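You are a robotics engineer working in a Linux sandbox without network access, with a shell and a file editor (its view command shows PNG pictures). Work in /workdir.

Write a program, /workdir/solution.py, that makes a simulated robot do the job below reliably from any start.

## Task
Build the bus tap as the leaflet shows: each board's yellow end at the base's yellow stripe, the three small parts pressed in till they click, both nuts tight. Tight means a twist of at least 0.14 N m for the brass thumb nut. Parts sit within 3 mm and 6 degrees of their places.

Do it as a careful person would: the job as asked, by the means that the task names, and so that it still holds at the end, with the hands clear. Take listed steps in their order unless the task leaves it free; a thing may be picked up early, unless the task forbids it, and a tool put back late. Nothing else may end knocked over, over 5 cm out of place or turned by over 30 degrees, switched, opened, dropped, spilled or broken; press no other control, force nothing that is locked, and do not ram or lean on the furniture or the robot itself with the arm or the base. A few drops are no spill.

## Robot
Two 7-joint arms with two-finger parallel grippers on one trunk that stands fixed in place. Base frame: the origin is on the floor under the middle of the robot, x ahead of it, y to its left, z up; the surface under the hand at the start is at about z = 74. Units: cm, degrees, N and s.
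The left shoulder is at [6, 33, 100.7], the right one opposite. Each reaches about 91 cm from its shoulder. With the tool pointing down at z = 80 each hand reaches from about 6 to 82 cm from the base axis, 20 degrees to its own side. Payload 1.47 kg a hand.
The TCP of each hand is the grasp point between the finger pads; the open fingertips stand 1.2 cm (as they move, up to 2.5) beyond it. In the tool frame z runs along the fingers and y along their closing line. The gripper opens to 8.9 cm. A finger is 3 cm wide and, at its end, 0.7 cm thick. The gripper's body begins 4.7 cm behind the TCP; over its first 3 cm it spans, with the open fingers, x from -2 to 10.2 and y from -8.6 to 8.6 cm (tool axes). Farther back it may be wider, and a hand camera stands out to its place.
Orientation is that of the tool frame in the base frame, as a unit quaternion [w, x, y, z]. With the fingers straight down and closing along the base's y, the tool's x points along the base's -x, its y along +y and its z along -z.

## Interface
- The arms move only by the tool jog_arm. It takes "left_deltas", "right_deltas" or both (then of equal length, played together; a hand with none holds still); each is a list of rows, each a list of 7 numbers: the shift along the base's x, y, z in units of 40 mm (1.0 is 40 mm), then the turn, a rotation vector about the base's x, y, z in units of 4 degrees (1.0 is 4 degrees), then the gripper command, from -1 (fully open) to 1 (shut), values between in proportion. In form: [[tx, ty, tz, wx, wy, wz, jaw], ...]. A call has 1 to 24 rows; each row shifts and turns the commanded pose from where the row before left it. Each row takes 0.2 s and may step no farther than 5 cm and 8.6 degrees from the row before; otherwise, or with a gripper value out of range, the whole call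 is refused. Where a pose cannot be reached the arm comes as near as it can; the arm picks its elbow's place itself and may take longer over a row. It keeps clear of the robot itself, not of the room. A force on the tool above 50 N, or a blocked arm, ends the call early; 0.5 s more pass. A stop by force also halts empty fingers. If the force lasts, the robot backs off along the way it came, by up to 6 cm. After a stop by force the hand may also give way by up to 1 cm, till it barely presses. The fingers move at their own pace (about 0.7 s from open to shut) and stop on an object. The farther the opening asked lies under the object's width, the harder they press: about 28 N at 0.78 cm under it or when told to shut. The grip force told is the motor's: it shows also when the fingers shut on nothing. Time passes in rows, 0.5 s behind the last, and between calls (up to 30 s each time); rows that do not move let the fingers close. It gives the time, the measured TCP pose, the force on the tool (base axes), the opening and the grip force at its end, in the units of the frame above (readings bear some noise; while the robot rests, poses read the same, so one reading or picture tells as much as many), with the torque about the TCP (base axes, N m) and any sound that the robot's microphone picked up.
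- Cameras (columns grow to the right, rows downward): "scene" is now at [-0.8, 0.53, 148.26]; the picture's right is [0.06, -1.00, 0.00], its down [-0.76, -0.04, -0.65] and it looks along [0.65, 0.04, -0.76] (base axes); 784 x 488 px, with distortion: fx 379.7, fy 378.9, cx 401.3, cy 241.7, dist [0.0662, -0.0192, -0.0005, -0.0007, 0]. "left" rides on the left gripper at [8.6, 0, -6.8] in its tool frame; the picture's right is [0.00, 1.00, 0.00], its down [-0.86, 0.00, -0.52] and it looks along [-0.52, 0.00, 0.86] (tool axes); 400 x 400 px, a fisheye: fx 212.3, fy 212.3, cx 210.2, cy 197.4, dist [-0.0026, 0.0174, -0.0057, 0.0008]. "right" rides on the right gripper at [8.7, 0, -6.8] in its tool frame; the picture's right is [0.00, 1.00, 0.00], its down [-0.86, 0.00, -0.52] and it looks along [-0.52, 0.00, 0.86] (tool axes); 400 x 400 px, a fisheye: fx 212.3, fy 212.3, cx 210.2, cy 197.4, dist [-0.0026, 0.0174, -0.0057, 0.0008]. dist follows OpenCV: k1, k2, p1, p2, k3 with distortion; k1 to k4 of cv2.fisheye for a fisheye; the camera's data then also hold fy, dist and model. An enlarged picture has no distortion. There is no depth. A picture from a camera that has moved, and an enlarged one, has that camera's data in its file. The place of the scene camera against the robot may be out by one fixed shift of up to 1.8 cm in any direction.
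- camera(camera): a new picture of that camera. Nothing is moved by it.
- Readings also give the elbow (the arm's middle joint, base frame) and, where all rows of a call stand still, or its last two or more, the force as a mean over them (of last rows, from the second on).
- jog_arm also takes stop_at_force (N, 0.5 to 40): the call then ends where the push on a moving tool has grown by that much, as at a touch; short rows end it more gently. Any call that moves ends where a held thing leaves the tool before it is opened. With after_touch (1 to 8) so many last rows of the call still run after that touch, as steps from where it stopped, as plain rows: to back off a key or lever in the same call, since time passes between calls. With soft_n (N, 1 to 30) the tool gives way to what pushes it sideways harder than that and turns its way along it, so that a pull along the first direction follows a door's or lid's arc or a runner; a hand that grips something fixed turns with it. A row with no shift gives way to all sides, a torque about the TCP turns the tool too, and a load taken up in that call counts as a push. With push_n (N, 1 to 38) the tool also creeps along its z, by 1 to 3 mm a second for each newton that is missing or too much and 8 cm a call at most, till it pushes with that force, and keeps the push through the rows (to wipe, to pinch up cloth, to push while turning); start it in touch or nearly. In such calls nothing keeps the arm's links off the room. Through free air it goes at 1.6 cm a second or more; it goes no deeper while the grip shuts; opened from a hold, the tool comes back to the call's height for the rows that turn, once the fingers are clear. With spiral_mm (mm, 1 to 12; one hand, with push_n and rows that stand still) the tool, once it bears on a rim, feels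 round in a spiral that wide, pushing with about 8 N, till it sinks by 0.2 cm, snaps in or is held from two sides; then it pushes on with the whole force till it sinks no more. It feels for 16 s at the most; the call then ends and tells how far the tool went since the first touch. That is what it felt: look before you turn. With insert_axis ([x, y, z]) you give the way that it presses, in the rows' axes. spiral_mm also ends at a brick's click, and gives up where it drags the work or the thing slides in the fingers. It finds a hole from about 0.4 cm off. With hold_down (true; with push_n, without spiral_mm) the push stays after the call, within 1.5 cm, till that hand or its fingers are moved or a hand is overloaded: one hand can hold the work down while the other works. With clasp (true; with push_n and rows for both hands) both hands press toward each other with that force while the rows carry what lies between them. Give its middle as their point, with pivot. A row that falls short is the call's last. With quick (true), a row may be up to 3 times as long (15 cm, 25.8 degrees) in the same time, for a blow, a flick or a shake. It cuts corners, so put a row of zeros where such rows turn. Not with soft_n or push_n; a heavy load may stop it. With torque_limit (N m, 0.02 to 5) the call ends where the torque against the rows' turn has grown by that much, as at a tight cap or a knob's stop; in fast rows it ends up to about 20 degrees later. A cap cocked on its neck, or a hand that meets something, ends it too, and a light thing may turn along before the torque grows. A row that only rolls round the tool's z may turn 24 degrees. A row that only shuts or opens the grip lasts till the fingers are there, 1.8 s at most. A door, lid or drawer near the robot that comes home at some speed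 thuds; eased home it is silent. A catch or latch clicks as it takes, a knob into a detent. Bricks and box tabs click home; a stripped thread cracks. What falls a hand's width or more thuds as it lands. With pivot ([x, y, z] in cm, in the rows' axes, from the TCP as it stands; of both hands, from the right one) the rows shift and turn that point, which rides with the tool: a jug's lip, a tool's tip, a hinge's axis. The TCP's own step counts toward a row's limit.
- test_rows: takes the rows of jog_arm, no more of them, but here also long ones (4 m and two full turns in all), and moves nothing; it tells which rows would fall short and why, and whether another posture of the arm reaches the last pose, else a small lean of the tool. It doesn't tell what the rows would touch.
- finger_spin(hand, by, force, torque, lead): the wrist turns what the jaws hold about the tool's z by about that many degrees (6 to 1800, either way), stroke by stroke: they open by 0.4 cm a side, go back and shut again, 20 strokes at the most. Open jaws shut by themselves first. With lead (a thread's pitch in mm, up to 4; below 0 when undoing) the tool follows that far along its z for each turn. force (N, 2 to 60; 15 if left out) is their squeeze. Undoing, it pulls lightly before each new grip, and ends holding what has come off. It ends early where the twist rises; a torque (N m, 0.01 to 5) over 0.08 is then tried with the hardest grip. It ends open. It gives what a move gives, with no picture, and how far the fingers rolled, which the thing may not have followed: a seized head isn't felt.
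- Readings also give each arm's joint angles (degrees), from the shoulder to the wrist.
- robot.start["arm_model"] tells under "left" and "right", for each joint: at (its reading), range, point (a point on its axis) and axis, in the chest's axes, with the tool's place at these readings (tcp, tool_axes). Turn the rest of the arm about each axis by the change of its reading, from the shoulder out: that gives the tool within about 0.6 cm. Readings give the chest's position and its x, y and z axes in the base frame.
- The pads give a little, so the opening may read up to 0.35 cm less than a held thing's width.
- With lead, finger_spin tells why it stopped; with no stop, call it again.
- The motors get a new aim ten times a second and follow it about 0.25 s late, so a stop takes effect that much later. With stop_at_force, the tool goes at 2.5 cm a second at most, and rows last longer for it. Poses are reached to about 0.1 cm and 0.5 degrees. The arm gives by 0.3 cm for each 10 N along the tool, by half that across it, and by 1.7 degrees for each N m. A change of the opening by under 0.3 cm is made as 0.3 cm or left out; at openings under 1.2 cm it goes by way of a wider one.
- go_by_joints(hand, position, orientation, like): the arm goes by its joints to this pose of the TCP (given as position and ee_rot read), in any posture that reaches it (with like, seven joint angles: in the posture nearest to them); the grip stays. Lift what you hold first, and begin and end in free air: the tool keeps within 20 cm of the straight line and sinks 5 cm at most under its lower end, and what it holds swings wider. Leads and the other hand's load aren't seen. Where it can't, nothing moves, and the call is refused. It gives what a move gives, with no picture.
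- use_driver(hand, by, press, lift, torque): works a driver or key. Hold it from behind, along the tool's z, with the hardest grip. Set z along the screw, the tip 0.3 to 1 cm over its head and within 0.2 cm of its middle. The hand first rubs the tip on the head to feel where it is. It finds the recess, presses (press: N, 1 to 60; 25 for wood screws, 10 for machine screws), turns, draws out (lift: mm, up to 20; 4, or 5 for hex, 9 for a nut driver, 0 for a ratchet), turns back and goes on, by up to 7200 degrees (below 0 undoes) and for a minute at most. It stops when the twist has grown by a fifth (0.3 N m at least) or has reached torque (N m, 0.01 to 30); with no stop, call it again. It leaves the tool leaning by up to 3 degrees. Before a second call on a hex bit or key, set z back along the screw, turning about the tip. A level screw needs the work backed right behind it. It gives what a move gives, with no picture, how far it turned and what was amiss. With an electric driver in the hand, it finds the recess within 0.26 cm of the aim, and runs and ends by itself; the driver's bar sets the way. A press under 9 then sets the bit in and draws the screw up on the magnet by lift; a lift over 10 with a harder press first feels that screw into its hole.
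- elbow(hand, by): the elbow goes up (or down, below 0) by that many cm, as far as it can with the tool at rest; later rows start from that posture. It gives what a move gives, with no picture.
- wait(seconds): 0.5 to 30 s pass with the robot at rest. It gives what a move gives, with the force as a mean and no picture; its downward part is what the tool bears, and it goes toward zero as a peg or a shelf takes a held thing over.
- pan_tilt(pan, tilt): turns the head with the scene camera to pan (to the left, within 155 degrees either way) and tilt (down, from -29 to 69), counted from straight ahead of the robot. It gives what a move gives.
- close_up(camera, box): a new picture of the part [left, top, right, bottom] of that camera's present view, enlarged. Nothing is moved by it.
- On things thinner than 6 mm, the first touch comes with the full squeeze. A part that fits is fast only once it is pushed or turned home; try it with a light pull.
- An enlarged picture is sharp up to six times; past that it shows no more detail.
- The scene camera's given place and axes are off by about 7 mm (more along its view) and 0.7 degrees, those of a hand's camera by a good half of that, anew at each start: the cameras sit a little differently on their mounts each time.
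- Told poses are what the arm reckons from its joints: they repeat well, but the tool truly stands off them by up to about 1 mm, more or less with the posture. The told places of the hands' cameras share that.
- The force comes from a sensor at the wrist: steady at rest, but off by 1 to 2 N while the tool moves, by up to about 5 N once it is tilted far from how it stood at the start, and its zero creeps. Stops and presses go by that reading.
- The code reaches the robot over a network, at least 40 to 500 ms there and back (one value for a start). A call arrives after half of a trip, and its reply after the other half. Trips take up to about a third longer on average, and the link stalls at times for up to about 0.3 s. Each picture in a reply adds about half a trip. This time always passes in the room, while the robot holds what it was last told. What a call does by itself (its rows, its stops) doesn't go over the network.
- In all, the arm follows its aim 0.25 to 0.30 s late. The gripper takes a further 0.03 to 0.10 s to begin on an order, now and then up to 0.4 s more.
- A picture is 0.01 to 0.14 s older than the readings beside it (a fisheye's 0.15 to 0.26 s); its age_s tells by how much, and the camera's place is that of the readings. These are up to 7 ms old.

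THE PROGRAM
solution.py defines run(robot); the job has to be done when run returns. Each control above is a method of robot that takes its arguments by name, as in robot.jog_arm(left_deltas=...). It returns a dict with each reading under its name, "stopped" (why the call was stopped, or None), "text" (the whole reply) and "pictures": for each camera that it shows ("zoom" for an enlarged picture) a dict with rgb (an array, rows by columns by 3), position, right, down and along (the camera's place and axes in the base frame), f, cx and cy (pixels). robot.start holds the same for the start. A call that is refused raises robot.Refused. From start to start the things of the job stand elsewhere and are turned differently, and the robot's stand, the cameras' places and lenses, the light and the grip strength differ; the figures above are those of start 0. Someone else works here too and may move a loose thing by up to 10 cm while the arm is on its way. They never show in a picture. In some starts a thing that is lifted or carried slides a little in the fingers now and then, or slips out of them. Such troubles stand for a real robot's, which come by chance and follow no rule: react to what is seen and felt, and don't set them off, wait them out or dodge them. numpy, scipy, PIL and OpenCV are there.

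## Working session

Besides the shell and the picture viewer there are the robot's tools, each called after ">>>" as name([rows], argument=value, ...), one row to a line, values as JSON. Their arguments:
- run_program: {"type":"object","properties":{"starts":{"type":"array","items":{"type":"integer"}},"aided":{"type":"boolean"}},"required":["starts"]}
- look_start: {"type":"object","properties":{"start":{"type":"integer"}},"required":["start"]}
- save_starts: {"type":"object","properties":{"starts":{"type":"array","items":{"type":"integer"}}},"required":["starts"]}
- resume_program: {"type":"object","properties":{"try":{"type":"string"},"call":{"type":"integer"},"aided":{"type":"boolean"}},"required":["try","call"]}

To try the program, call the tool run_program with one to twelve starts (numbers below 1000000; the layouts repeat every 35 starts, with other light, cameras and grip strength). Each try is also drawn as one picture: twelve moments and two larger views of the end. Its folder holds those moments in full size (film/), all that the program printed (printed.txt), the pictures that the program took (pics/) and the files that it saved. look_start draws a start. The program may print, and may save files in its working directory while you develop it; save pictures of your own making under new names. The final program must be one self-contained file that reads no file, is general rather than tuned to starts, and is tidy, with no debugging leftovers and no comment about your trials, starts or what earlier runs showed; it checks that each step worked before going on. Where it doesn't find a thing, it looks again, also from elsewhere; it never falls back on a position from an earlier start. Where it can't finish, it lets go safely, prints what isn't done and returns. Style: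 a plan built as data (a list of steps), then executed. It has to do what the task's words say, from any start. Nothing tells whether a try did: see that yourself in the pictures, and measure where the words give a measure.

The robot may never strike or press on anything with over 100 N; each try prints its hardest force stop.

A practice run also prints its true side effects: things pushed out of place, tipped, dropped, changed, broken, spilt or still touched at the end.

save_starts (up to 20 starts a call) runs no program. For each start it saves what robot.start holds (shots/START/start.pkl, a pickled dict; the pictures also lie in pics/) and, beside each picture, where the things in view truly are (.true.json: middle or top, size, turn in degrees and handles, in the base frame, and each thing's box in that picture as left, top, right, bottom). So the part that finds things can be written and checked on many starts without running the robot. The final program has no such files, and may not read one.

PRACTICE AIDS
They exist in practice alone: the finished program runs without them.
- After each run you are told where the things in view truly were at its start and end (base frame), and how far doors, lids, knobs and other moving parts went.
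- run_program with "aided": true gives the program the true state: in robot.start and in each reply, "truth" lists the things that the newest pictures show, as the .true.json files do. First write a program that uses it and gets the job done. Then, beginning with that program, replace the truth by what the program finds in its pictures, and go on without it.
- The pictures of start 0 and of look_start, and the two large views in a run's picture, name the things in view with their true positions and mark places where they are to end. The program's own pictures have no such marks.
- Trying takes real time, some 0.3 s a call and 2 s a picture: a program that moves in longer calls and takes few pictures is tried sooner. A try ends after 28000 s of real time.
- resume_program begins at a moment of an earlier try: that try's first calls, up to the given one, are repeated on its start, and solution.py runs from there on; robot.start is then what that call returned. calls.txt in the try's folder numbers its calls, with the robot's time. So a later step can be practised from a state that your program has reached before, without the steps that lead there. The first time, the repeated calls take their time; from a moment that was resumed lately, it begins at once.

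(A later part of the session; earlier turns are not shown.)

```bash
cd /workdir; wc -l src/*; cat dev/make.sh; cat src/h_job.py
```

```text
   88 src/a_geometry.py
  128 src/b_shape.py
  176 src/c_parts.py
  390 src/d_vision.py
  286 src/e_hand.py
  204 src/f_table.py
  152 src/g_grips.py
  487 src/h_job.py
 1911 total
#!/bin/bash
# usage: make.sh [limit]   (dev build with trace) ; make.sh final
cd /workdir
if [ "$1" = final ]; then cat src/[a-z]_*.py > solution.py; else (cat src/[a-z]_*.py dev/trace.py; echo "LIMIT = ${1:-0}"; echo "ATTEMPTS = ${2:-6}") > solution.py; fi
python3 -c "import ast;ast.parse(open('solution.py').read())" && wc -l solution.py
# ---------------------------------------------------------------- finding things

TABLE = 74.0
PLAUSIBLE, CONVINCING = 0.5, 0.65         # the least merits of a part that is expected, and of one that is sought
CALIBRATION_VIEWS = ((30, -25, 0), (110, 28, 0), (200, 0, 22), (290, 10, -22))      # yaw, pitch, roll
SWEEP = list(itertools.product((72, 48), (-4, -28, 22, 44)))                        # where the hands look again


class Bench:
    """The robot at its table: it looks about, and keeps what is known of the table and the assembly."""

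    def __init__(self, robot):
        self.hands = [Hand(robot, side) for side in ("left", "right")]
        self.head = Head(robot)
        self.table, self.base, self.fitted = TABLE, None, []
        self.overview = self.space = None
        self.shunned = []             # tool poses that led to trouble
        self.mirages = []             # kinds and places that a hand's look did not bear out

    def assembly(self, without=None):
        """The base with what is fitted to it, in its own frame."""
        parts = [(BASE, np.eye(4)), *self.fitted]
        return sum((kind.shape.moved(pose) for kind, pose in parts if kind is not without), Shape())

    def map_space(self, kind=None, pose=None):
        """Map what is in the hands' way, leaving out the part that is to be taken."""
        self.overview.correction = self.head.correction
        work = None if self.base is None else self.assembly().moved(self.base)
        wanted = self.overview.silhouette(kind.shape, pose, 0.6) if kind else None
        self.space = Space(self.overview, self.table, self.shunned, work, wanted)

    def park(self, hand):
        if self.space and hand.away and not self.space.travel(hand, hand.home):
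            hand.go(self.space.lifted(hand, hand.pose))
        hand.go_home()

    def move(self, hand, goal):
        """Bring a hand to or over the goal, with the other one out of its way."""
        for other in self.hands:
            if other is not hand and other.away:
                self.park(other)
        if not self.space.travel(hand, goal):
            self.park(hand)
            if not self.space.travel(hand, goal):
                self.shunned.append(goal)
                raise Trouble(f"the {hand.side} hand finds no way to where it should go")

    def survey(self):
        for hand in self.hands:
            self.park(hand)
        self.overview = self.head.look(WORK_AREA, self.table)
        self.map_space()

    def view_of(self, point, radius, slant, hands=None, unlike=None):
        """A hand looks at a point; returns the hand and the view, which are None if no hand gets there."""
        best = self.space.viewpoint(hands or self.hands, point, max(20, 2.4 * radius), slant, unlike)
        if not best:
            return None, None
        _, hand, pose = best
        self.move(hand, pose)
        return hand, hand.look(point, radius)

    def past_work(self, view, without=None):
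        """The view, knowing that the assembly is in the way."""
        return view if self.base is None else view.past(self.assembly(without).moved(self.base))

    def inspect(self, kind, rough, spread=1.5):
        """Measure the kind near a rough pose from two sides; returns its pose, or None if it isn't there."""
        radius = 0.55 * kind.size + spread + 0.8
        foot = apply(rough, kind.shape.corners)[:, 2].min()
        level = foot if foot > self.table + 0.7 else self.table
        hand, first = self.view_of(rough[:3, 3], radius, 12)
        if not hand:
            return None
        score, pose = recognise(kind, [self.past_work(first)], rough[:3, 3], level, spread)
        if score < PLAUSIBLE:
            return None
        hand, second = self.view_of(pose[:3, 3], radius - spread / 2, 35, [hand], first)
        if not hand:
            return None
        score, pose = recognise(kind, [self.past_work(first), self.past_work(second)], pose[:3, 3], level, 1.2)
        return pose if score > CONVINCING else None

    def seen_from_head(self, kind):
        """Where the overview may show the kind: first the places that a closer look bears out."""
        barred = leaflets(self.overview, self.table) | self.overview.silhouette(self.assembly(), self.base, -0.3)
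        doubtful = []
        for rough in candidates(kind, self.overview, self.table, barred)[:12]:
            close = self.head.look(ring(*rough[:2, 3], 11, 4), rough[2, 3])
            score, pose = recognise(kind, [close], rough[:3, 3], self.table, 1.2)
            if (abs(apply(inverse(self.base), pose[:3, 3])[:2]) < [7.5, 4.5]).all():
                continue
            if score > CONVINCING and not any(other is kind and np.linalg.norm(place - pose[:3, 3]) < 3
                                              for other, place in self.mirages):
                yield pose
            else:
                doubtful.append((score, pose))
        yield from (pose for _, pose in sorted(doubtful, key=lambda result: -result[0])[:4])

    def seen_from_hand(self, kind, point, radius, levels):
        """Where a hand's look round a point shows the kind resting at one of the levels."""
        hand, view = self.view_of(np.array(point), radius, 12)
        if not hand:
            return []
        view, barred = self.past_work(view), np.zeros(view.rgb.shape[:2], bool)
        for other, pose in self.fitted:
            if other is kind:
                barred |= view.silhouette(kind.shape, self.base @ pose, 0.1)
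        results = [recognise(kind, [view], rough[:3, 3], level, 1.0) for level in levels
                   for rough in candidates(kind, view, level, barred)[:4]
                   if under(self.space.fixed, rough[:3, 3]) < self.table + BATTERY_HEIGHT + 1]
        return [pose for score, pose in sorted(results, key=lambda result: -result[0])[:2] if score > CONVINCING]

    def loose_parts(self, kind, dropped):
        """The poses of the loose parts of a kind, one by one; one that was dropped may lie on the assembly."""
        def measured(roughs, learn=False):
            for rough in roughs:
                pose = self.inspect(kind, rough)
                if pose is None:
                    self.mirages.append((kind, rough[:3, 3]))
                    continue
                if learn:
                    self.head.learn(self.overview, rough[:3, 3], pose[:3, 3])
                yield pose

        if dropped:
            deck = max([0] + [pose[2, 3] + BOARD for other, pose in self.fitted if other in BOARDS])
            levels = self.base[2, 3] + np.unique([0, deck, deck + 1.2, deck + SPACER, SHORT_POST])
            yield from measured(self.seen_from_hand(kind, apply(self.base, deck * Z), 11, levels))
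        yield from measured(self.seen_from_head(kind), learn=True)
        for x, y in SWEEP:
            yield from measured(self.seen_from_hand(kind, (x, y, self.table), 16, [self.table]))

    def find_base(self):
        """Find the base, and learn from it how the cameras sit and how high the table is."""
        self.survey()
        for rough in candidates(BASE, self.overview, self.table, leaflets(self.overview, self.table))[:2]:
            near, far = sorted(self.hands, key=lambda hand: -hand.sign * rough[1, 3])
            first = self.sight_base(near, rough)
            second = self.sight_base(far, first[-1][1]) if len(first) >= 3 else []
            if len(second) >= 3:
                height = np.mean([camera_correction(sightings)[1][2, 3] for sightings in (first, second)])
                far.correction, _ = camera_correction(second, height)
                near.correction, self.base = camera_correction(first, height)
                self.table = height - PLATE - 0.1
                self.head.learn(self.overview, rough[:3, 3], self.base[:3, 3])
                return
        raise Trouble("the base was not found")

    def sight_base(self, hand, pose):
        """Look at the base from several sides; returns the views, each with the pose that it shows."""
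        sightings = []
        for yaw, pitch, roll in CALIBRATION_VIEWS:
            middle = apply(pose, [0, 0, 2])
            attitudes = [turn(Z, hand.sign * (yaw + more)) @ DOWN @ turn(Y, share * pitch) @ turn(X, share * roll)
                         for share in (1, -1, 0) for more in (0, -30, 30)]
            best = cheapest([(rank / 3, hand.facing(middle, 25, attitude)) for rank, attitude in enumerate(attitudes)],
                            lambda tool: self.space.effort(hand, self.space.lifted(hand, tool), hand.width))
            if not best:
                continue
            self.move(hand, best[1])
            view = hand.look(middle, 10 if sightings else 12)
            guesses = [pose @ turn(Z, angle) for angle in range(-12, 13, 3)]
            starts = [start for _, start in search(BASE.shape, guesses, [view], 1.5 if sightings else 4)[:2]]
            seen = best_fit(BASE.shape, starts, [view], (2, 2, 2), (5, 5, 10))
            if merit(BASE, seen, [view]) > CONVINCING:
                sightings.append((view, seen))
                pose = seen
        return sightings

    def check_base(self):
        """Make sure from the overview that the base is where it was, else measure it anew."""
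        work = Kind("base", self.assembly(), "yellow")
        guesses = [self.base @ turn(Z, angle) for angle in (0, -6, 6)]
        score, seen = search(work.shape, guesses, [self.overview], 2.0)[0]
        if score > 0.5 and gap(seen, self.base)[0] < 0.8 and gap(seen, self.base)[1] < 3:
            return
        former, self.base = self.base, None
        try:
            for rough in candidates(work, self.overview, self.table, leaflets(self.overview, self.table))[:3]:
                self.base = self.inspect(work, rough)
                if self.base is not None:
                    return self.map_space()
            raise Trouble("the base was not found")
        finally:
            self.base = former if self.base is None else self.base

    def track(self, view, board=None, far=False):
        """Measure the base anew, and the board that takes a plug; returns the frame in which places count."""
        views, starts = [self.past_work(view, without=BASE)], [self.base]
        if far:
            guesses = [self.base @ turn(Z, angle) for angle in np.arange(-6, 7, 1.5)]
            starts += [start for _, start in search(BASE.shape, guesses, views, 1.2)[:3]]
        base = best_fit(BASE.shape, starts, views, (0.5, 0.5, 0.003) if far else (0.02, 0.02, 0.003),
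                        (0.02, 0.02, 3 if far else 0.1), (0.2, 0.5) if far else (0.15,))
        if far and merit(BASE, base, views) < CONVINCING:
            raise Trouble("the base is no longer where it was")
        self.base = base
        if board is None:
            return base
        nominal = next(pose for kind, pose in self.fitted if kind is board)
        views = [self.past_work(view, without=board)]
        seen = best_fit(board.shape, [base @ nominal], views, (0.03, 0.03, 0.003), (0.02, 0.02, 0.5), (0.2,))
        return seen @ inverse(nominal)


# ---------------------------------------------------------------- the job

SLIDE_FORCE, SNAP_FORCE, NUT_TORQUE = 7, 24, 0.2
SEATED, ON_THREAD = 0.25, 0.7             # how high over its seat the tool may stand, by touch
ATTEMPTS = 10


@dataclass
class Step:
    """An action on a part, the part's place on the base, and the board that it plugs into."""
    action: object
    kind: Kind
    place: tuple
    board: Kind = None
    begun: bool = False              # whether a hand has had the part


class Builder(Bench):
    """Fetches and fits the parts."""

    @property
    def down(self):
        return -self.base[:3, 2]

    def approach(self, hand, tool, opening):
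        """Bring the open fingers in line with a grip, a little short of it."""
        before = tool @ shift(z=-5)
        hand.open(opening)
        self.move(hand, before)
        if hand.feel(before, step=1.0):
            self.shunned.append(tool)
            raise Trouble(f"the {hand.side} hand met something on its way down")

    def pick(self, transfer, kind):
        """Take the part, after a last look at it."""
        hand, grip, start = transfer.hand, transfer.grip, transfer.start
        self.approach(hand, start @ grip.pose, grip.opening)
        view = hand.look(start[:3, 3], 0.55 * kind.size + 1.2)
        pose = best_fit(kind.shape, [start], [view], (0.2, 0.2, 0.003), (0.1, 0.1, 2), (0.25,))
        if merit(kind, pose, [view]) < PLAUSIBLE:
            raise Trouble(f"the {kind.name} is no longer where it was")
        tool = (frame(start[:3, :3], pose[:3, 3]) if kind.round else pose) @ grip.pose
        hand.go(tool @ shift(z=-2.5))
        if hand.feel(tool):
            hand.go(hand.pose @ shift(z=-0.1))
        else:
            hand.settle(tool, 0.06)
        if gap(hand.pose, tool)[0] < 0.4:
            hand.shut()
        if abs(hand.width - grip.width) > 0.35:
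            self.shunned += [tool, tool @ turn(Z, 180)]
            hand.open(grip.opening)
            hand.go(hand.pose @ shift(z=-3))
            raise Trouble(f"the fingers did not get hold of the {kind.name}")
        offset = apply(inverse(hand.pose), tool[:3, 3]) * [1, 0, 1]
        hand.load = Load(kind, shift(*offset) @ inverse(grip.pose), grip.width)
        hand.jog(way(hand.pose, shift(z=2.5) @ hand.pose, step=0.7))

    def release(self, hand):
        """Open the fingers a little, and draw them back along the tool."""
        if hand.opening == 0:
            hand.open(hand.width + 0.8)
        hand.jog(way(hand.pose, hand.pose @ shift(z=-3.5), step=0.8), 1)

    def put_down(self, hand, end):
        """Set the held part down so that it rests at the end pose."""
        tool = end @ inverse(hand.load.pose)
        self.move(hand, tool)
        if not hand.feel(shift(z=0.7) @ tool):
            hand.feel(shift(z=-0.3) @ tool, force=3, step=0.1)
        self.release(hand)

    def free_hands(self):
        """Put down what a hand still holds, where there is room."""
        for hand in self.hands:
            if hand.load:
                self.put_down(hand, Planner(self.space, [hand], hand.load.kind).refuge(hand))
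            elif hand.opening == 0:
                self.release(hand)

    def fetch(self, step):
        """Get the part into a hand with the grip that fits it; returns the hand and the part's seat."""
        kind = step.kind
        goals = ways_round(kind, self.base @ shift(*step.place), Z)
        for pose in self.loose_parts(kind, dropped=step.begun):
            for moves in range(5):
                self.map_space(kind, pose)
                transfer = Planner(self.space, self.hands, kind).plan(pose, goals, moves > 0)
                if not transfer:
                    break
                self.pick(transfer, kind)
                step.begun = True
                if transfer.final:
                    return transfer.hand, inverse(self.base) @ transfer.end
                self.put_down(transfer.hand, transfer.end)
                pose = self.inspect(kind, transfer.end)
                if pose is None:
                    raise Trouble(f"the {kind.name} did not come to rest as it should")
        raise Trouble(f"no {kind.name} was found where a hand can take it")

    def straddle(self, step, rise):
        """Put open fingers round a part that sits so high over its seat; returns the hand and its seated pose."""
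        hand, grip, tool = Planner(self.space, self.hands, step.kind).in_place(self.base @ shift(*step.place))
        on_base = inverse(self.base) @ tool
        self.approach(hand, tool, grip.opening)
        self.track(hand.look(apply(self.base, 3 * Z), 10), far=True)
        seated = self.base @ on_base
        hand.go(seated @ shift(z=-2.5))
        if hand.feel(seated @ shift(z=-rise)):
            self.shunned.append(tool)
            hand.go(hand.pose @ shift(z=-3))
            raise Trouble(f"the fingers met something beside the {step.kind.name}")
        return hand, seated

    def line_up(self, hand, step, seat, lift):
        """Hold the part just over its seat, by what the hand's camera shows; returns the seated tool pose."""
        load = hand.load

        def over(work, height):
            return work @ shift(z=height) @ seat @ inverse(load.pose)

        def past_load(view):
            return view.past(load.kind.shape.moved(hand.pose @ load.pose))

        self.move(hand, over(self.base, max(lift, TALL_POST - seat[2, 3]) + 2.5))
        work = self.track(past_load(hand.look(apply(self.base, 3 * Z), 9.5)), far=True)
        for _ in range(4):
            if hand.feel(over(work, lift)):
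                hand.go(shift(z=0.5) @ hand.pose)
            view = hand.look(apply(hand.pose, load.pose[:3, 3]), 0.5 * load.kind.size + 3.5)
            hand.measure_load(view)
            work = self.track(past_load(view), step.board)
            distance, angle = gap(hand.pose, over(work, lift))
            if distance < 0.25 and angle < 2:
                hand.settle(over(work, lift))
                return over(work, 0)
        raise Trouble(f"the {load.kind.name} can't be lined up over its place")

    def short_of(self, hand, seated):
        """How far the tool stands over its seated pose."""
        return (seated[:3, 3] - hand.pose[:3, 3]) @ self.down

    def slide_down(self, hand, seated, within):
        """Lower a part down the posts; returns whether it came that near to its seat."""
        for again in (False, True):
            before = np.inf
            if again:
                hand.seek(SLIDE_FORCE + 2, self.down)
            while within - 0.2 < self.short_of(hand, seated) < before - 0.15:
                before = self.short_of(hand, seated)
                hand.press(SLIDE_FORCE, self.down)
            if self.short_of(hand, seated) < within:
                return True
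        return False

    def click_in(self, hand, seated):
        """Press a plug into its socket, feeling round for it if need be; returns whether it went home."""
        for enter in (hand.press, hand.seek):
            enter(SLIDE_FORCE + 2, self.down)
            if hand.press(SNAP_FORCE, self.down) or self.short_of(hand, seated) < SEATED:
                return True
        return False

    def seating(self, step, hands=None):
        """Look at a part's place; returns how high over it the part sits, which is infinite if it isn't there."""
        kind, seat = step.kind, shift(*step.place)
        hand, view = self.view_of(apply(self.base, step.place), 10, 38, hands)
        if not hand:
            raise Trouble("no hand can get a view of the assembly")
        seat = self.track(view.past(kind.shape.moved(self.base @ seat)), step.board, far=True) @ seat
        view = self.past_work(hand.look(seat[:3, 3], 0.55 * kind.size + 2), without=NUT)
        starts = [seat @ shift(z=rise) for rise in (0, 0.3, 0.6, 0.9)]
        pose = best_fit(kind.shape, starts, [view], (0.03, 0.03, 0.3), (2, 2, 2), (0.25,))
        error = inverse(seat) @ pose
        there = (merit(kind, pose, [view]) > PLAUSIBLE and np.linalg.norm(error[:2, 3]) < 0.25
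                 and angle_between(error[:3, 2], Z) < 5 and error[2, 3] > -0.6)
        return max(error[2, 3], 0) if there else np.inf

    def insert(self, step, lift, drive):
        """Fetch a part, line it up at that height and drive it home; returns the hand, which still holds it."""
        hand, seat = self.fetch(step)
        for _ in range(3):
            seated = self.line_up(hand, step, seat, lift)
            if drive(hand, seated):
                return hand
            rise = max(0.3, lift - self.short_of(hand, seated))
            hand.jog(way(hand.pose, shift(*-rise * self.down) @ hand.pose, step=0.4), 1)
        self.shunned.append(seated)
        raise Trouble(f"the {step.kind.name} does not go into its place")

    def install(self, step, lift, drive, force, within=0.45):
        """Fit a part, let go and check it; one that an earlier attempt has left near its seat is pressed home."""
        rise = self.seating(step) if step.begun else np.inf
        if rise > 1.0:
            hand = self.insert(step, lift, drive)
        else:
            hand, _ = self.straddle(step, rise)
            hand.shut()
            hand.press(force, self.down)
        if step.kind is NUT:
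            hand.spin(720, 15, 0.07)
        else:
            hand.press(2, self.down, 5)
        self.release(hand)
        if self.seating(step, [hand]) > within:
            raise Trouble(f"the {step.kind.name} is not seated")
        self.fitted.append((step.kind, shift(*step.place)))

    def stack(self, step):
        """Thread a board, a spacer or a nut onto the posts."""
        lift = TALL_POST + 0.4 + step.kind.height(Z) - step.place[2]
        within = ON_THREAD if step.kind is NUT else SEATED
        self.install(step, lift, functools.partial(self.slide_down, within=within), SLIDE_FORCE, within + 0.2)

    def plug_in(self, step):
        self.install(step, 1.1, self.click_in, SNAP_FORCE)

    def tighten(self, step):
        """Run a nut down its post, then turn it with a fresh, deep grip till the full twist is felt twice."""
        hand, seated = self.straddle(step, 0.35)
        stopped = any(hand.spin(1080, 15, 0.07) for _ in range(4))
        if stopped:
            hand.feel(shift(*self.short_of(hand, seated) * self.down) @ hand.pose, step=0.1)
        tight = stopped and 2 in itertools.accumulate(hand.spin(45, 60, NUT_TORQUE) for _ in range(4))
        self.release(hand)
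        if not tight or self.seating(step, [hand]) > 0.45:
            raise Trouble("the nut is not tight")

    def carry_out(self, step):
        self.free_hands()
        self.survey()
        self.check_base()
        step.action(self, step)

    def finish(self):
        self.free_hands()
        for hand in self.hands:
            self.park(hand)


def plan():
    """The leaflet's steps."""
    low, middle, top = STANDOFF + np.arange(3) * (BOARD + SPACER)        # the undersides of the three boards
    plug, spacer, nut = SOCKET_TOP + 0.3, BOARD + SPACER / 2, BOARD + 0.7
    return [
        Step(Builder.stack, BLACK, (0, 0, low)),
        Step(Builder.plug_in, BLUE, (-MODULE_X, 0, low + plug), BLACK),
        Step(Builder.plug_in, RED, (MODULE_X, 0, low + plug), BLACK),
        Step(Builder.stack, BAR, (-POST_X, 0, low + spacer)),
        Step(Builder.stack, BAR, (POST_X, 0, low + spacer)),
        Step(Builder.stack, GREEN, (0, 0, middle)),
        Step(Builder.plug_in, PURPLE, (PURPLE_X, 0, middle + plug), GREEN),
        Step(Builder.stack, BAR, (-POST_X, 0, middle + spacer)),
        Step(Builder.stack, BAR, (POST_X, 0, middle + spacer)),
        Step(Builder.stack, BROWN, (0, 0, top)),
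        Step(Builder.stack, NUT, (POST_X, POST_Y, top + nut)),
        Step(Builder.stack, NUT, (-POST_X, -POST_Y, top + nut)),
        Step(Builder.tighten, NUT, (POST_X, POST_Y, top + nut)),
        Step(Builder.tighten, NUT, (-POST_X, -POST_Y, top + nut)),
    ]


def persevere(action, *arguments):
    """Try an action till it works; returns whether it did."""
    for _ in range(ATTEMPTS):
        try:
            action(*arguments)
            return True
        except (Trouble, ValueError, cv2.error) as trouble:
            print(f"Trouble: {trouble}.")
    return False


def run(robot):
    builder, steps = Builder(robot), plan()
    if persevere(builder.find_base):
        while steps and persevere(builder.carry_out, steps[0]):
            steps.pop(0)
    persevere(builder.finish)
    missing = ", ".join(f"{step.action.__name__.replace('_', ' ')} ({step.kind.name})" for step in steps)
    print(f"Not done: {missing}." if steps else "The bus tap is built.")
```

```bash
cd /workdir; cat src/e_hand.py src/f_table.py
```

```text
# ---------------------------------------------------------------- the hands

DOWN = frame(np.diag([-1.0, 1.0, -1.0]))
FULL_WIDTH = 8.88
HOME_POSTURE = np.array([30.0, -45.0, -35.0, 130.0, -25.0, 86.0, -140.0])


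def fingertip(width):
    """How far the fingertips stand beyond the TCP at this opening."""
    return np.sqrt(5.3 ** 2 - (width / 2 - 0.95) ** 2) - 2.8


def gripper_boxes(width):
    """The gripper as boxes (x0, x1, y0, y1, z0, z1) in the tool frame; the pads come first."""
    tip, pad, knuckle = fingertip(width), width / 2, 5.2 + 0.39 * width
    finger = [(-1.5, 1.5, pad, pad + 0.7, tip - 3.9, tip),
              (-0.8, 0.8, pad + 0.7, pad + 1.3, tip - 3.9, tip - 0.8),
              (-1.1, 1.1, pad, (pad + 1.3 + knuckle) / 2, -3.0, tip - 3.6),
              (-1.1, 1.1, pad, knuckle, -7.7, -2.9)]
    boxes = [box for x0, x1, y0, y1, z0, z1 in finger
             for box in ((x0, x1, y0, y1, z0, z1), (x0, x1, -y1, -y0, z0, z1))]
    return boxes + [(-2, 2, -4.9, 4.9, -12, -4.7), (-5.2, -2, -3, 3, -11.5, -7.5), (2, 10.4, -2.3, 2.3, -11, -5.7)]


@functools.lru_cache(None)
def gripper_screen(width):
    """What the gripper hides from its own camera."""
    shape = Shape()
    for box in gripper_boxes(width)[:4]:
        shape.solid(oblong(*box[:4]), *box[4:])
    return shape


@functools.lru_cache(None)
def gripper_points(width):
    """Points all over the gripper's skin, and the room that each of them needs."""
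    points, room = [], []
    for index, box in enumerate(gripper_boxes(width)):
        low, high = np.array(box).reshape(3, 2).T
        step = 0.5 if index < 4 else 1.2
        grid = np.array(list(itertools.product(
            *(np.linspace(a, b, int(np.ceil((b - a) / step)) + 1) for a, b in zip(low, high)))))
        grid = grid[((grid < low + 1e-6) | (grid > high - 1e-6)).any(1)]
        points.append(grid)
        room.append(np.full(len(grid), index >= 4))
    return np.vstack(points), np.concatenate(room)


def way(start, goal, wind=0, step=4.0, angle=8.0):
    """Poses in steps from start to goal, with so many more full turns about the vertical."""
    change = goal[:3, :3] @ start[:3, :3].T
    quaternion = Rotation.from_matrix(change).as_quat()
    yaw = (np.degrees(2 * np.arctan2(*quaternion[2:])) + 180) % 360 - 180 + 360 * wind
    lean = as_step(turn(Z, -yaw) @ frame(change))
    stride = goal[:3, 3] - start[:3, 3]
    count = int(np.ceil(max(1, np.linalg.norm(stride) / step,
                            np.hypot(yaw, np.degrees(np.linalg.norm(lean))) / angle)))
    return [frame((turn(Z, yaw * share) @ nudge(lean * share) @ start)[:3, :3], start[:3, 3] + share * stride)
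            for share in np.arange(1, count + 1) / count]


class Arm:
    """The kinematics of one arm."""

    def __init__(self, model, chest):
        self.zero = np.array(model["at"], float)
        self.low, self.high = np.array(model["range"], float).T
        self.points = apply(chest, model["point"])
        self.axes = unit(np.array(model["axis"]) @ chest[:3, :3].T)
        self.crosses = np.array([np.cross(np.eye(3), axis) for axis in self.axes])
        self.tool = chest @ frame(orthonormal(np.array(model["tool_axes"], float).T), model["tcp"])

    def forward(self, angles):
        """The tool's pose, and each joint's place and axis."""
        turns = np.radians(angles - self.zero)[:, None, None]
        joints = np.tile(np.eye(4), (7, 1, 1))
        joints[:, :3, :3] += np.sin(turns) * self.crosses + (1 - np.cos(turns)) * (self.crosses @ self.crosses)
        joints[:, :3, 3] = self.points - np.einsum("nij,nj->ni", joints[:, :3, :3], self.points)
        chain = np.array(list(itertools.accumulate(joints, np.matmul)))
        return (chain[-1] @ self.tool, np.einsum("nij,nj->ni", chain[:, :3, :3], self.points) + chain[:, :3, 3],
                np.einsum("nij,nj->ni", chain[:, :3, :3], self.axes))

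    def follow(self, angles, poses):
        """The joint angles after passing through the poses, and by how much the last is missed."""
        angles = np.array(angles, float)
        for goal, rounds in zip(poses, [2] * (len(poses) - 1) + [10]):
            for _ in range(rounds):
                tool, points, axes = self.forward(angles)
                error = np.r_[20 * cv2.Rodrigues(goal[:3, :3] @ tool[:3, :3].T)[0].ravel(),
                              goal[:3, 3] - tool[:3, 3]]
                if np.linalg.norm(error) < 0.05:
                    break
                slopes = np.vstack([20 * axes.T, np.cross(axes, tool[:3, 3] - points).T])
                change = np.degrees(slopes.T @ np.linalg.solve(slopes @ slopes.T + 2 * np.eye(6), error))
                angles += change * min(1, 25 / abs(change[:6]).max(initial=1))
        return angles, np.linalg.norm(error)

    def strain(self, angles):
        """How near a posture is to the joints' limits, a stretched elbow or a straight wrist."""
        spare = np.minimum(angles - self.low, self.high - angles)
        spare -= [0, 0, 0, 10, 0, 0, 15]
        if spare.min() < 8:
            return np.inf
        return (ramp(spare, 35, 8) ** 2).sum() + ramp(angles[5], 35, 5) ** 2

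    def skin(self, angles):
        """Points on the lower side of the forearm and the wrist."""
        points = self.forward(angles)[1]
        centres = np.vstack([np.linspace(points[3], points[4], 6), np.linspace(points[4], points[6], 3)])
        around = np.vstack([[-Z], np.c_[ring(0, 0, 1, 6), np.zeros(6)], np.c_[ring(0, 0, 0.7, 6), np.full(6, -0.7)]])
        return (centres[:, None] + 5.0 * around).reshape(-1, 3)


@dataclass
class Load:
    """A part in a hand: its pose in the tool frame, and how wide it is between the pads."""
    kind: Kind
    pose: np.ndarray
    width: float


class Hand:
    """One arm with its gripper and its camera."""

    def __init__(self, robot, side):
        self.robot, self.side, self.reply = robot, side, robot.start
        self.sign = 1 if side == "left" else -1
        start = robot.start
        self.arm = Arm(start["arm_model"][side], frame(np.array(start["chest axes"]).T, start["chest position"]))
        self.home = shift(34, 48 * self.sign, 104) @ turn(Z, 30 * self.sign) @ DOWN
        self.posture = self.arm.follow(HOME_POSTURE, way(self.arm.forward(HOME_POSTURE)[0], self.home))[0]
        self.fisheye = start["pictures"][side]
        self.lens = inverse(self.pose) @ told_pose(self.fisheye)
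        self.correction = np.eye(4)
        self.opening, self.load = FULL_WIDTH, None

    def read(self, name):
        return np.array(self.reply[f"{self.side}_{name}"], float)

    @property
    def pose(self):
        return frame(Rotation.from_quat(np.roll(self.read("ee_rot"), -1)).as_matrix(), self.read("position"))

    @property
    def width(self):
        return round(self.load.width if self.load else float(self.read("width")), 1)

    @property
    def away(self):
        return gap(self.pose, self.home)[0] > 2

    def facing(self, point, distance, attitude):
        """The tool's pose, in this attitude, from which its camera sees the point past the fingers."""
        return shift(*point) @ attitude @ shift(*-(self.lens[:3, 3] + distance * unit([-0.4, 0, 0.917])))

    def posture_at(self, pose):
        """The joint angles with which the arm, coming from home, takes this pose; None if it can't."""
        angles, miss = self.arm.follow(self.posture, way(self.home, pose, step=20, angle=45))
        angles[6] = (angles[6] + 180) % 360 - 180
        return angles if miss < 0.15 else None

    def order(self, control, **arguments):
        """Call one of the robot's controls; returns why it stopped, if it did."""
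        try:
            self.reply = getattr(self.robot, control)(**arguments)
        except self.robot.Refused as refusal:
            raise Trouble(f"the robot refused a move ({refusal})") from refusal
        stopped = self.reply["stopped"]
        if self.load and self.opening == 0 and (
                self.read("width") < self.load.width - 0.6 or "left the tool" in (stopped or "")):
            name, self.load = self.load.kind.name, None
            raise Trouble(f"the {name} slipped out of the fingers")
        return stopped

    def rows(self, poses, still=0):
        poses, jaw = [self.pose, *poses], 1 - 2 * self.opening / FULL_WIDTH
        rows = [[*(b[:3, 3] - a[:3, 3]) / 4, *np.degrees(as_step(frame(b[:3, :3] @ a[:3, :3].T))[:3]) / 4, jaw]
                for a, b in zip(poses, poses[1:])]
        return np.array(rows + [[0] * 6 + [jaw]] * still, float).tolist()

    def jog(self, poses, still=0, **options):
        """Pass through the poses, then stay for so many rows; returns why it stopped, if it did."""
        rows = self.rows(poses, still)
        for first in range(0, len(rows), 24):
            stopped = self.order("jog_arm", **{f"{self.side}_deltas": rows[first:first + 24]}, **options)
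            if stopped:
                return stopped
        return None

    def reaches(self, poses):
        """Whether the robot expects to pass through the poses."""
        rows = self.rows(poses[::-(1 + len(poses) // 24)][::-1])
        return "fall short" not in self.robot.test_rows(**{f"{self.side}_deltas": rows})["text"]

    def route(self, goals, limit=180):
        """The poses through the goals, turning the way round that keeps the last joint within the limit."""
        start, angles, poses = self.pose, self.read("joint angles"), []
        for goal in goals:
            angles = self.arm.follow(angles, way(start, goal, step=8, angle=20))[0]
            over = int(np.sign(angles[6])) if abs(angles[6]) > limit else 0
            angles[6] -= 360 * over
            poses += way(start, goal, -self.sign * over)
            start = goal
        return poses

    def follow(self, poses):
        """Move through free air."""
        stopped = self.jog(poses, 2)
        distance, angle = gap(self.pose, poses[-1])
        if stopped or distance > 1.0 or angle > 4:
            raise Trouble(f"the {self.side} hand did not get where it should ({stopped or 'it fell short'})")

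    def go(self, goal):
        self.follow(way(self.pose, goal))

    def feel(self, goal, force=4.0, step=0.5):
        """Move gently; returns whether the hand met something on the way."""
        return bool(self.jog(way(self.pose, goal, step=step, angle=2), 2, stop_at_force=force))

    def settle(self, goal, within=0.03):
        """Correct small errors of the pose."""
        for _ in range(3):
            distance, angle = gap(self.pose, goal)
            if distance < within and angle < 0.3:
                break
            self.go(goal)

    def push(self, force, direction, rows, **options):
        """Push with a force for so many rows; returns whether a click was heard."""
        self.jog([], rows, push_n=force, insert_axis=direction.tolist(), **options)
        return any(sound in (self.reply.get("heard") or "") for sound in ("snap", "click"))

    def press(self, force, direction, rows=10):
        """Push straight, giving way to the sides."""
        return self.push(force, direction, rows, soft_n=2)

    def seek(self, force, direction):
        """Feel round for the hole, then push."""
        return self.push(force, direction, 2, spiral_mm=4)

    def spin(self, degrees, squeeze, torque):
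        """Screw on what is between the pads; returns whether the twist rose."""
        self.load = None
        stopped = self.order("finger_spin", hand=self.side, by=degrees, force=squeeze, torque=torque, lead=NUT_PITCH)
        self.opening = self.width
        return "twist" in (stopped or "")

    def open(self, width):
        self.opening, self.load = min(width, FULL_WIDTH), None
        self.jog([], 1)

    def shut(self):
        self.opening = 0
        self.jog([], 1)

    def go_home(self):
        """Go to the place beside the work, and take up the posture that leaves most freedom."""
        if self.away and self.jog(self.route([self.home])):
            raise Trouble(f"the {self.side} hand was stopped on its way")
        if self.away or abs(self.read("joint angles") - self.posture).max() > 12:
            quaternion = np.roll(Rotation.from_matrix(self.home[:3, :3]).as_quat(), 1)
            self.order("go_by_joints", hand=self.side, position=self.home[:3, 3].tolist(),
                       orientation=quaternion.tolist(), like=self.posture.tolist())

    def measure_load(self, view):
        """See how the part sits between the pads."""
        load, tool = self.load, self.pose
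        pose = held_pose(load.kind, view, tool, tool @ load.pose, apply(tool, (fingertip(load.width) - 0.4) * Z))
        if pose is None:
            raise Trouble(f"the {load.kind.name} does not sit in the fingers as it should")
        load.pose = inverse(tool) @ pose

    def look(self, point, radius):
        """An enlarged picture of what lies within the radius of a point."""
        ray = apply(inverse(self.pose @ self.lens), point)
        lens, size = self.fisheye, np.array(self.fisheye["rgb"].shape[1::-1])
        middle = [lens["cx"], lens["cy"]] + lens["f"] * unit(ray[:2]) * np.arccos(unit(ray)[2])
        half = max(lens["f"] * np.arctan(radius / np.linalg.norm(ray)), 34)
        middle = np.clip(middle, half, size - half)
        box = [int(edge) for edge in (*(middle - half), *(middle + half))]
        picture = self.robot.close_up(camera=self.side, box=box)["pictures"]["zoom"]
        screen = gripper_screen(round(self.width + (0.3 if self.load else 0), 1)).moved(self.pose)
        return View(picture["rgb"], picture["f"], (picture["cx"], picture["cy"]), told_pose(picture),
                    self.correction, screen)


# ---------------------------------------------------------------- what stands on the table

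CELL, CORNER, CELLS = 0.25, np.array([15.0, -70.0]), (380, 580)
GRID = CORNER + CELL * np.moveaxis(np.indices(CELLS), 0, -1)
WORK_AREA = oblong(30, 98, -48, 54)
LOW_CLUTTER, BATTERY_HEIGHT, LEAFLET_HEIGHT = 2.6, 8.0, 27.0


def disc(radius):
    return cv2.getStructuringElement(cv2.MORPH_ELLIPSE, (2 * int(radius) + 1,) * 2)


def under(heights, points):
    """A height map's values under the points."""
    cells = np.clip(np.rint((points[..., :2] - CORNER) / CELL).astype(int), 0, np.array(CELLS) - 1)
    return heights[cells[..., 0], cells[..., 1]]


def from_above(view, mask, z, outside=0):
    """A picture's mask as it falls on the grid at the height z."""
    plane = inverse(view.pose)[:3] @ [[0, CELL, CORNER[0]], [CELL, 0, CORNER[1]], [0, 0, z], [0, 0, 1]]
    lens = np.array([[view.focal, 0, view.centre[0]], [0, view.focal, view.centre[1]], [0, 0, 1]])
    flat = cv2.warpPerspective(mask.astype(np.uint8), lens @ plane, CELLS[::-1], borderValue=outside,
                               flags=cv2.INTER_NEAREST | cv2.WARP_INVERSE_MAP)
    return flat > 0


def hull(view, mask, table):
    """For each cell, how high a thing could stand there that stays within the mask."""
    standing, heights = from_above(view, mask, table + 0.3), np.zeros(CELLS, np.float32)
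    for level in np.arange(0.3, BATTERY_HEIGHT, 0.4):
        standing &= from_above(view, mask, table + level, outside=1)
        heights[standing] = level + 0.3
    return heights


class Head:
    """The head camera, whose errors are learnt from places that the hand cameras measured."""

    def __init__(self, robot):
        self.robot, self.correction, self.white, self.landmarks = robot, np.eye(4), None, []
        robot.pan_tilt(pan=0, tilt=52)
        self.picture = robot.camera(camera="scene")["pictures"]["scene"]
        self.told = told_pose(self.picture)

    def look(self, outline, z):
        """An enlarged picture of a stretch of the table."""
        local = apply(inverse(self.told @ self.correction), np.c_[outline, np.full(len(outline), z)])
        pixels = [self.picture["cx"], self.picture["cy"]] + self.picture["f"] * local[:, :2] / local[:, 2:]
        pixels = np.clip(pixels, 0, self.picture["rgb"].shape[1::-1])
        box = [int(edge) for edge in (*pixels.min(0), *pixels.max(0))]
        picture = self.robot.close_up(camera="scene", box=box)["pictures"]["zoom"]
        lens = picture["f"], (picture["cx"], picture["cy"]), told_pose(picture), self.correction
        if self.white is None:
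            sheets = leaflets(View(picture["rgb"], *lens), z)
            self.white = np.percentile(picture["rgb"][sheets], 75, axis=0) if sheets.any() else np.ones(3)
        return View(whitened(picture["rgb"], self.white), *lens)

    def learn(self, view, seemed, measured):
        """Take in that what seemed to lie at one place in the view lies at another."""
        if angle_between(seemed - view.eye, measured - view.eye) > 2.5:
            return
        self.landmarks.append((unit(apply(inverse(view.pose), seemed)), measured))
        rays, places = map(np.array, zip(*self.landmarks))

        def errors(step):
            misses = unit(apply(inverse(self.told @ nudge(step)), places)) - rays
            misses[-1] *= 2
            return np.r_[misses.ravel() / 0.003, step / np.repeat([0.012, 1.2], 3)]

        self.correction = nudge(optimize.least_squares(errors, np.zeros(6), loss="soft_l1", x_scale="jac").x)


def leaflets(view, table):
    """Which pixels show the big white sheets that stand at the back."""
    saturation, value, scale = view.hsv[..., 1], view.hsv[..., 2], view.scale([65, 0, table])
    pale = saturation < 0.2
    white = pale & (value > 0.78 * np.percentile(value[pale], 90))
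    white = cv2.morphologyEx(white.astype(np.uint8), cv2.MORPH_CLOSE, disc(2))
    white = ndimage.binary_fill_holes(np.pad(white, ((1, 0), (1, 1)), constant_values=1))[1:, 1:-1]
    wide = np.ones((int(4 * scale), int(7 * scale)), np.uint8)
    sheets, _ = ndimage.label(cv2.morphologyEx(white.astype(np.uint8), cv2.MORPH_OPEN, wide))
    return np.isin(sheets, sheets[0][sheets[0] > 0])


def candidates(kind, view, table, barred):
    """Poses at which the kind may lie, outside the barred pixels; the likeliest come first."""
    tint, clutter = view.tint(kind.colour).copy(), view.clutter()
    scale = view.scale(view.on_level(view.size / 2, table))
    if kind.colour == "white":
        tint -= cv2.morphologyEx(tint, cv2.MORPH_OPEN, disc(1.6 * scale))
    tint = cv2.GaussianBlur(tint * ~barred, (0, 0), 0.5 * scale)
    peaks = np.argwhere((tint == cv2.dilate(tint, disc(1.5 * scale))) & (tint > 0.08))
    places = view.on_level(peaks[np.argsort(-tint[tuple(peaks.T)]), ::-1], table + 1.2)
    places = places[((places[:, :2] > WORK_AREA[0] - 4) & (places[:, :2] < WORK_AREA[2] + 4)).all(1)]
    anchor = kind.shape.spots[kind.shape.colours == kind.colour, :3].mean(0)
    resting, found = kind.resting(table, 15 if kind.size > 4 else 30), []
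    for place in places[:45]:
        poses = [shift(*(place - apply(pose, anchor))[:2]) @ pose for pose in resting]
        score, pose = search(kind.shape, poses, [view], 1.0 + 0.15 * kind.size)[0]
        own, near, far = (view.silhouette(kind.shape, pose, margin) for margin in (0, 0.5, 1.2))
        alone = (clutter & own).sum() / max(own.sum(), 1) - (clutter & far & ~near).sum() / max((far & ~near).sum(), 1)
        found.append((score + alone / max(kind.size, 3), pose))
    kept = []
    for _, pose in sorted(found, key=lambda result: -result[0]):
        if all(gap(pose, other)[0] > 0.4 * kind.size for other in kept):
            kept.append(pose)
    return kept


class Space:
    """What is in the hands' way, as height maps made from a picture of the whole work area."""

    def __init__(self, view, table, shunned, work=None, wanted=None):
        """Shunned tool poses led to trouble; work is the assembly; wanted are the pixels of a part to be taken."""
        self.table, self.cruise, self.shunned = table, table + 10.5, shunned
        clutter, sheets, scale = view.clutter(), leaflets(view, table), view.scale([65, 0, table])
        behind = np.cumsum(np.cumsum(from_above(view, sheets, table), 0) > 0, 0) * CELL
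        leaning = np.minimum(2.0 * behind + (behind > 0), LEAFLET_HEIGHT).astype(np.float32)
        leaning = np.maximum(leaning, cv2.dilate(leaning * (leaning > 6), np.ones((1, 9), np.uint8)))
        teal = cv2.morphologyEx((view.tint("teal") > 0.3).astype(np.uint8), cv2.MORPH_OPEN, disc(0.3 * scale))
        teal = cv2.morphologyEx(teal, cv2.MORPH_CLOSE, disc(0.5 * scale))
        batteries = np.mean([from_above(view, teal, table + level) for level in np.linspace(2.2, 5.8, 10)], 0) > 0.55
        self.fixed = table + np.maximum(leaning, np.float32(BATTERY_HEIGHT) * batteries)
        self.solid = self.fixed.copy()
        if work is not None:
            clutter &= ~view.silhouette(work, np.eye(4), 0)
            near = np.linalg.norm(GRID - work.corners.mean(0)[:2], axis=2) < 10
            self.solid[near] = np.maximum(self.solid[near], work.tops(GRID[near]))
        self.loose = hull(view, clutter & ~sheets & (True if wanted is None else ~wanted), table)
        self.maps = {at_work: (cv2.dilate(heights, disc(1)), cv2.dilate(heights, disc(3)) + 0.5)
                     for at_work, heights in ((True, self.fixed), (False, self.solid))}
        taken = (self.loose > 0) | (self.solid > table)
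        self.room = cv2.distanceTransform((~taken).astype(np.uint8), cv2.DIST_L2, 5) * CELL

    def blocks(self, pose, width, at_work=False):
        """Whether the gripper would hit the table, a leaflet, a battery or (unless at work) the assembly."""
        points, bulky = gripper_points(round(width, 1))
        points, (close, wide) = apply(pose, points), self.maps[at_work]
        return (points[:, 2] < np.where(bulky, under(wide, points), under(close, points) - 0.1)).any()

    def effort(self, hand, pose, width, at_work=False):
        """How awkward and how risky a pose is for a hand; infinite where it won't do."""
        if self.blocks(pose, width, at_work):
            return np.inf
        angles = hand.posture_at(pose)
        if angles is None:
            return np.inf
        skin = hand.arm.skin(angles)
        lifted, miss = hand.arm.follow(angles, [shift(z=np.clip(self.cruise + 4 - pose[2, 3], 0, 9)) @ pose])
        if miss > 0.15 or (skin[:, 2] < under(self.maps[False][1], skin)).any():
            return np.inf
        points = apply(pose, gripper_points(round(width, 1))[0])
        height, loose = points[:, 2] - self.table, under(self.loose, points)
        risk = 0.06 * (height < np.minimum(loose, LOW_CLUTTER)).sum() + 0.01 * (height < loose).sum()
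        risk += 2.5 * sum(np.hypot(*(inverse(pose) @ other)[:2, 3]) < 1.5 and gap(pose, other)[1] < 20
                          for other in self.shunned)
        return max(hand.arm.strain(angles), hand.arm.strain(lifted)) + risk

    def lifted(self, hand, pose):
        """The pose, raised till gripper and load pass over the assembly and the batteries."""
        points = gripper_points(hand.width)[0]
        if hand.load:
            points = np.vstack([points, apply(hand.load.pose, hand.load.kind.shape.corners)])
        return shift(z=max(0, self.cruise - apply(pose, points)[:, 2].min())) @ pose

    def travel(self, hand, goal):
        """Rise, cross over, and come down to the goal, as far as the height of free air; False if it can't."""
        ends = [self.lifted(hand, pose) for pose in (hand.pose, goal)]
        tilt = max(angle_between(pose[:3, 2], -Z) for pose in ends)
        if tilt > 27 or any(self.blocks(pose, hand.width) for pose in hand.route(ends)[::2]):
            upright = [turned_in_place(swing(pose[:3, 2], -Z), pose) for pose in ends]
            ends[1:1] = [self.lifted(hand, shift(min(0, 58 - pose[0, 3])) @ pose) for pose in upright]
        route = next(filter(hand.reaches, (hand.route(ends, limit) for limit in (180, 140, 220))), None)
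        if route:
            hand.follow(route)
        return bool(route)

    def viewpoint(self, hands, point, distance, slant, unlike=None):
        """The best hand and pose to look at a point from this distance, at about that slant."""
        options = []
        for hand, yaw, pitch in itertools.product(hands, range(0, 360, 30), (-30, -10, 12, 35)):
            pose = hand.facing(point, distance, turn(Z, yaw) @ DOWN @ turn(Y, pitch))
            sight = apply(pose, hand.lens[:3, 3]) - point
            cost = (abs(angle_between(sight, Z) - slant) / 15 + gap(hand.pose, pose)[1] / 400
                    + abs(point[1] - 33 * hand.sign) / 40 + (0 if hand.away else 0.2))
            if unlike is not None:
                cost += 3 * ramp(angle_between(sight, unlike.eye - point), 40, 15)
            options.append((cost, hand, self.lifted(hand, pose)))
        return cheapest(options, lambda hand, pose: self.effort(hand, pose, hand.width))


def cheapest(options, more):
    """Of options (cost, ...), the best once more(...) is added to its cost; None if none will do."""
    best = None
    for cost, *option in sorted(options, key=lambda option: option[0]):
        if best and cost >= best[0]:
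            break
        cost += more(*option)
        if cost < (best[0] if best else np.inf):
            best = (cost, *option)
    return best
```

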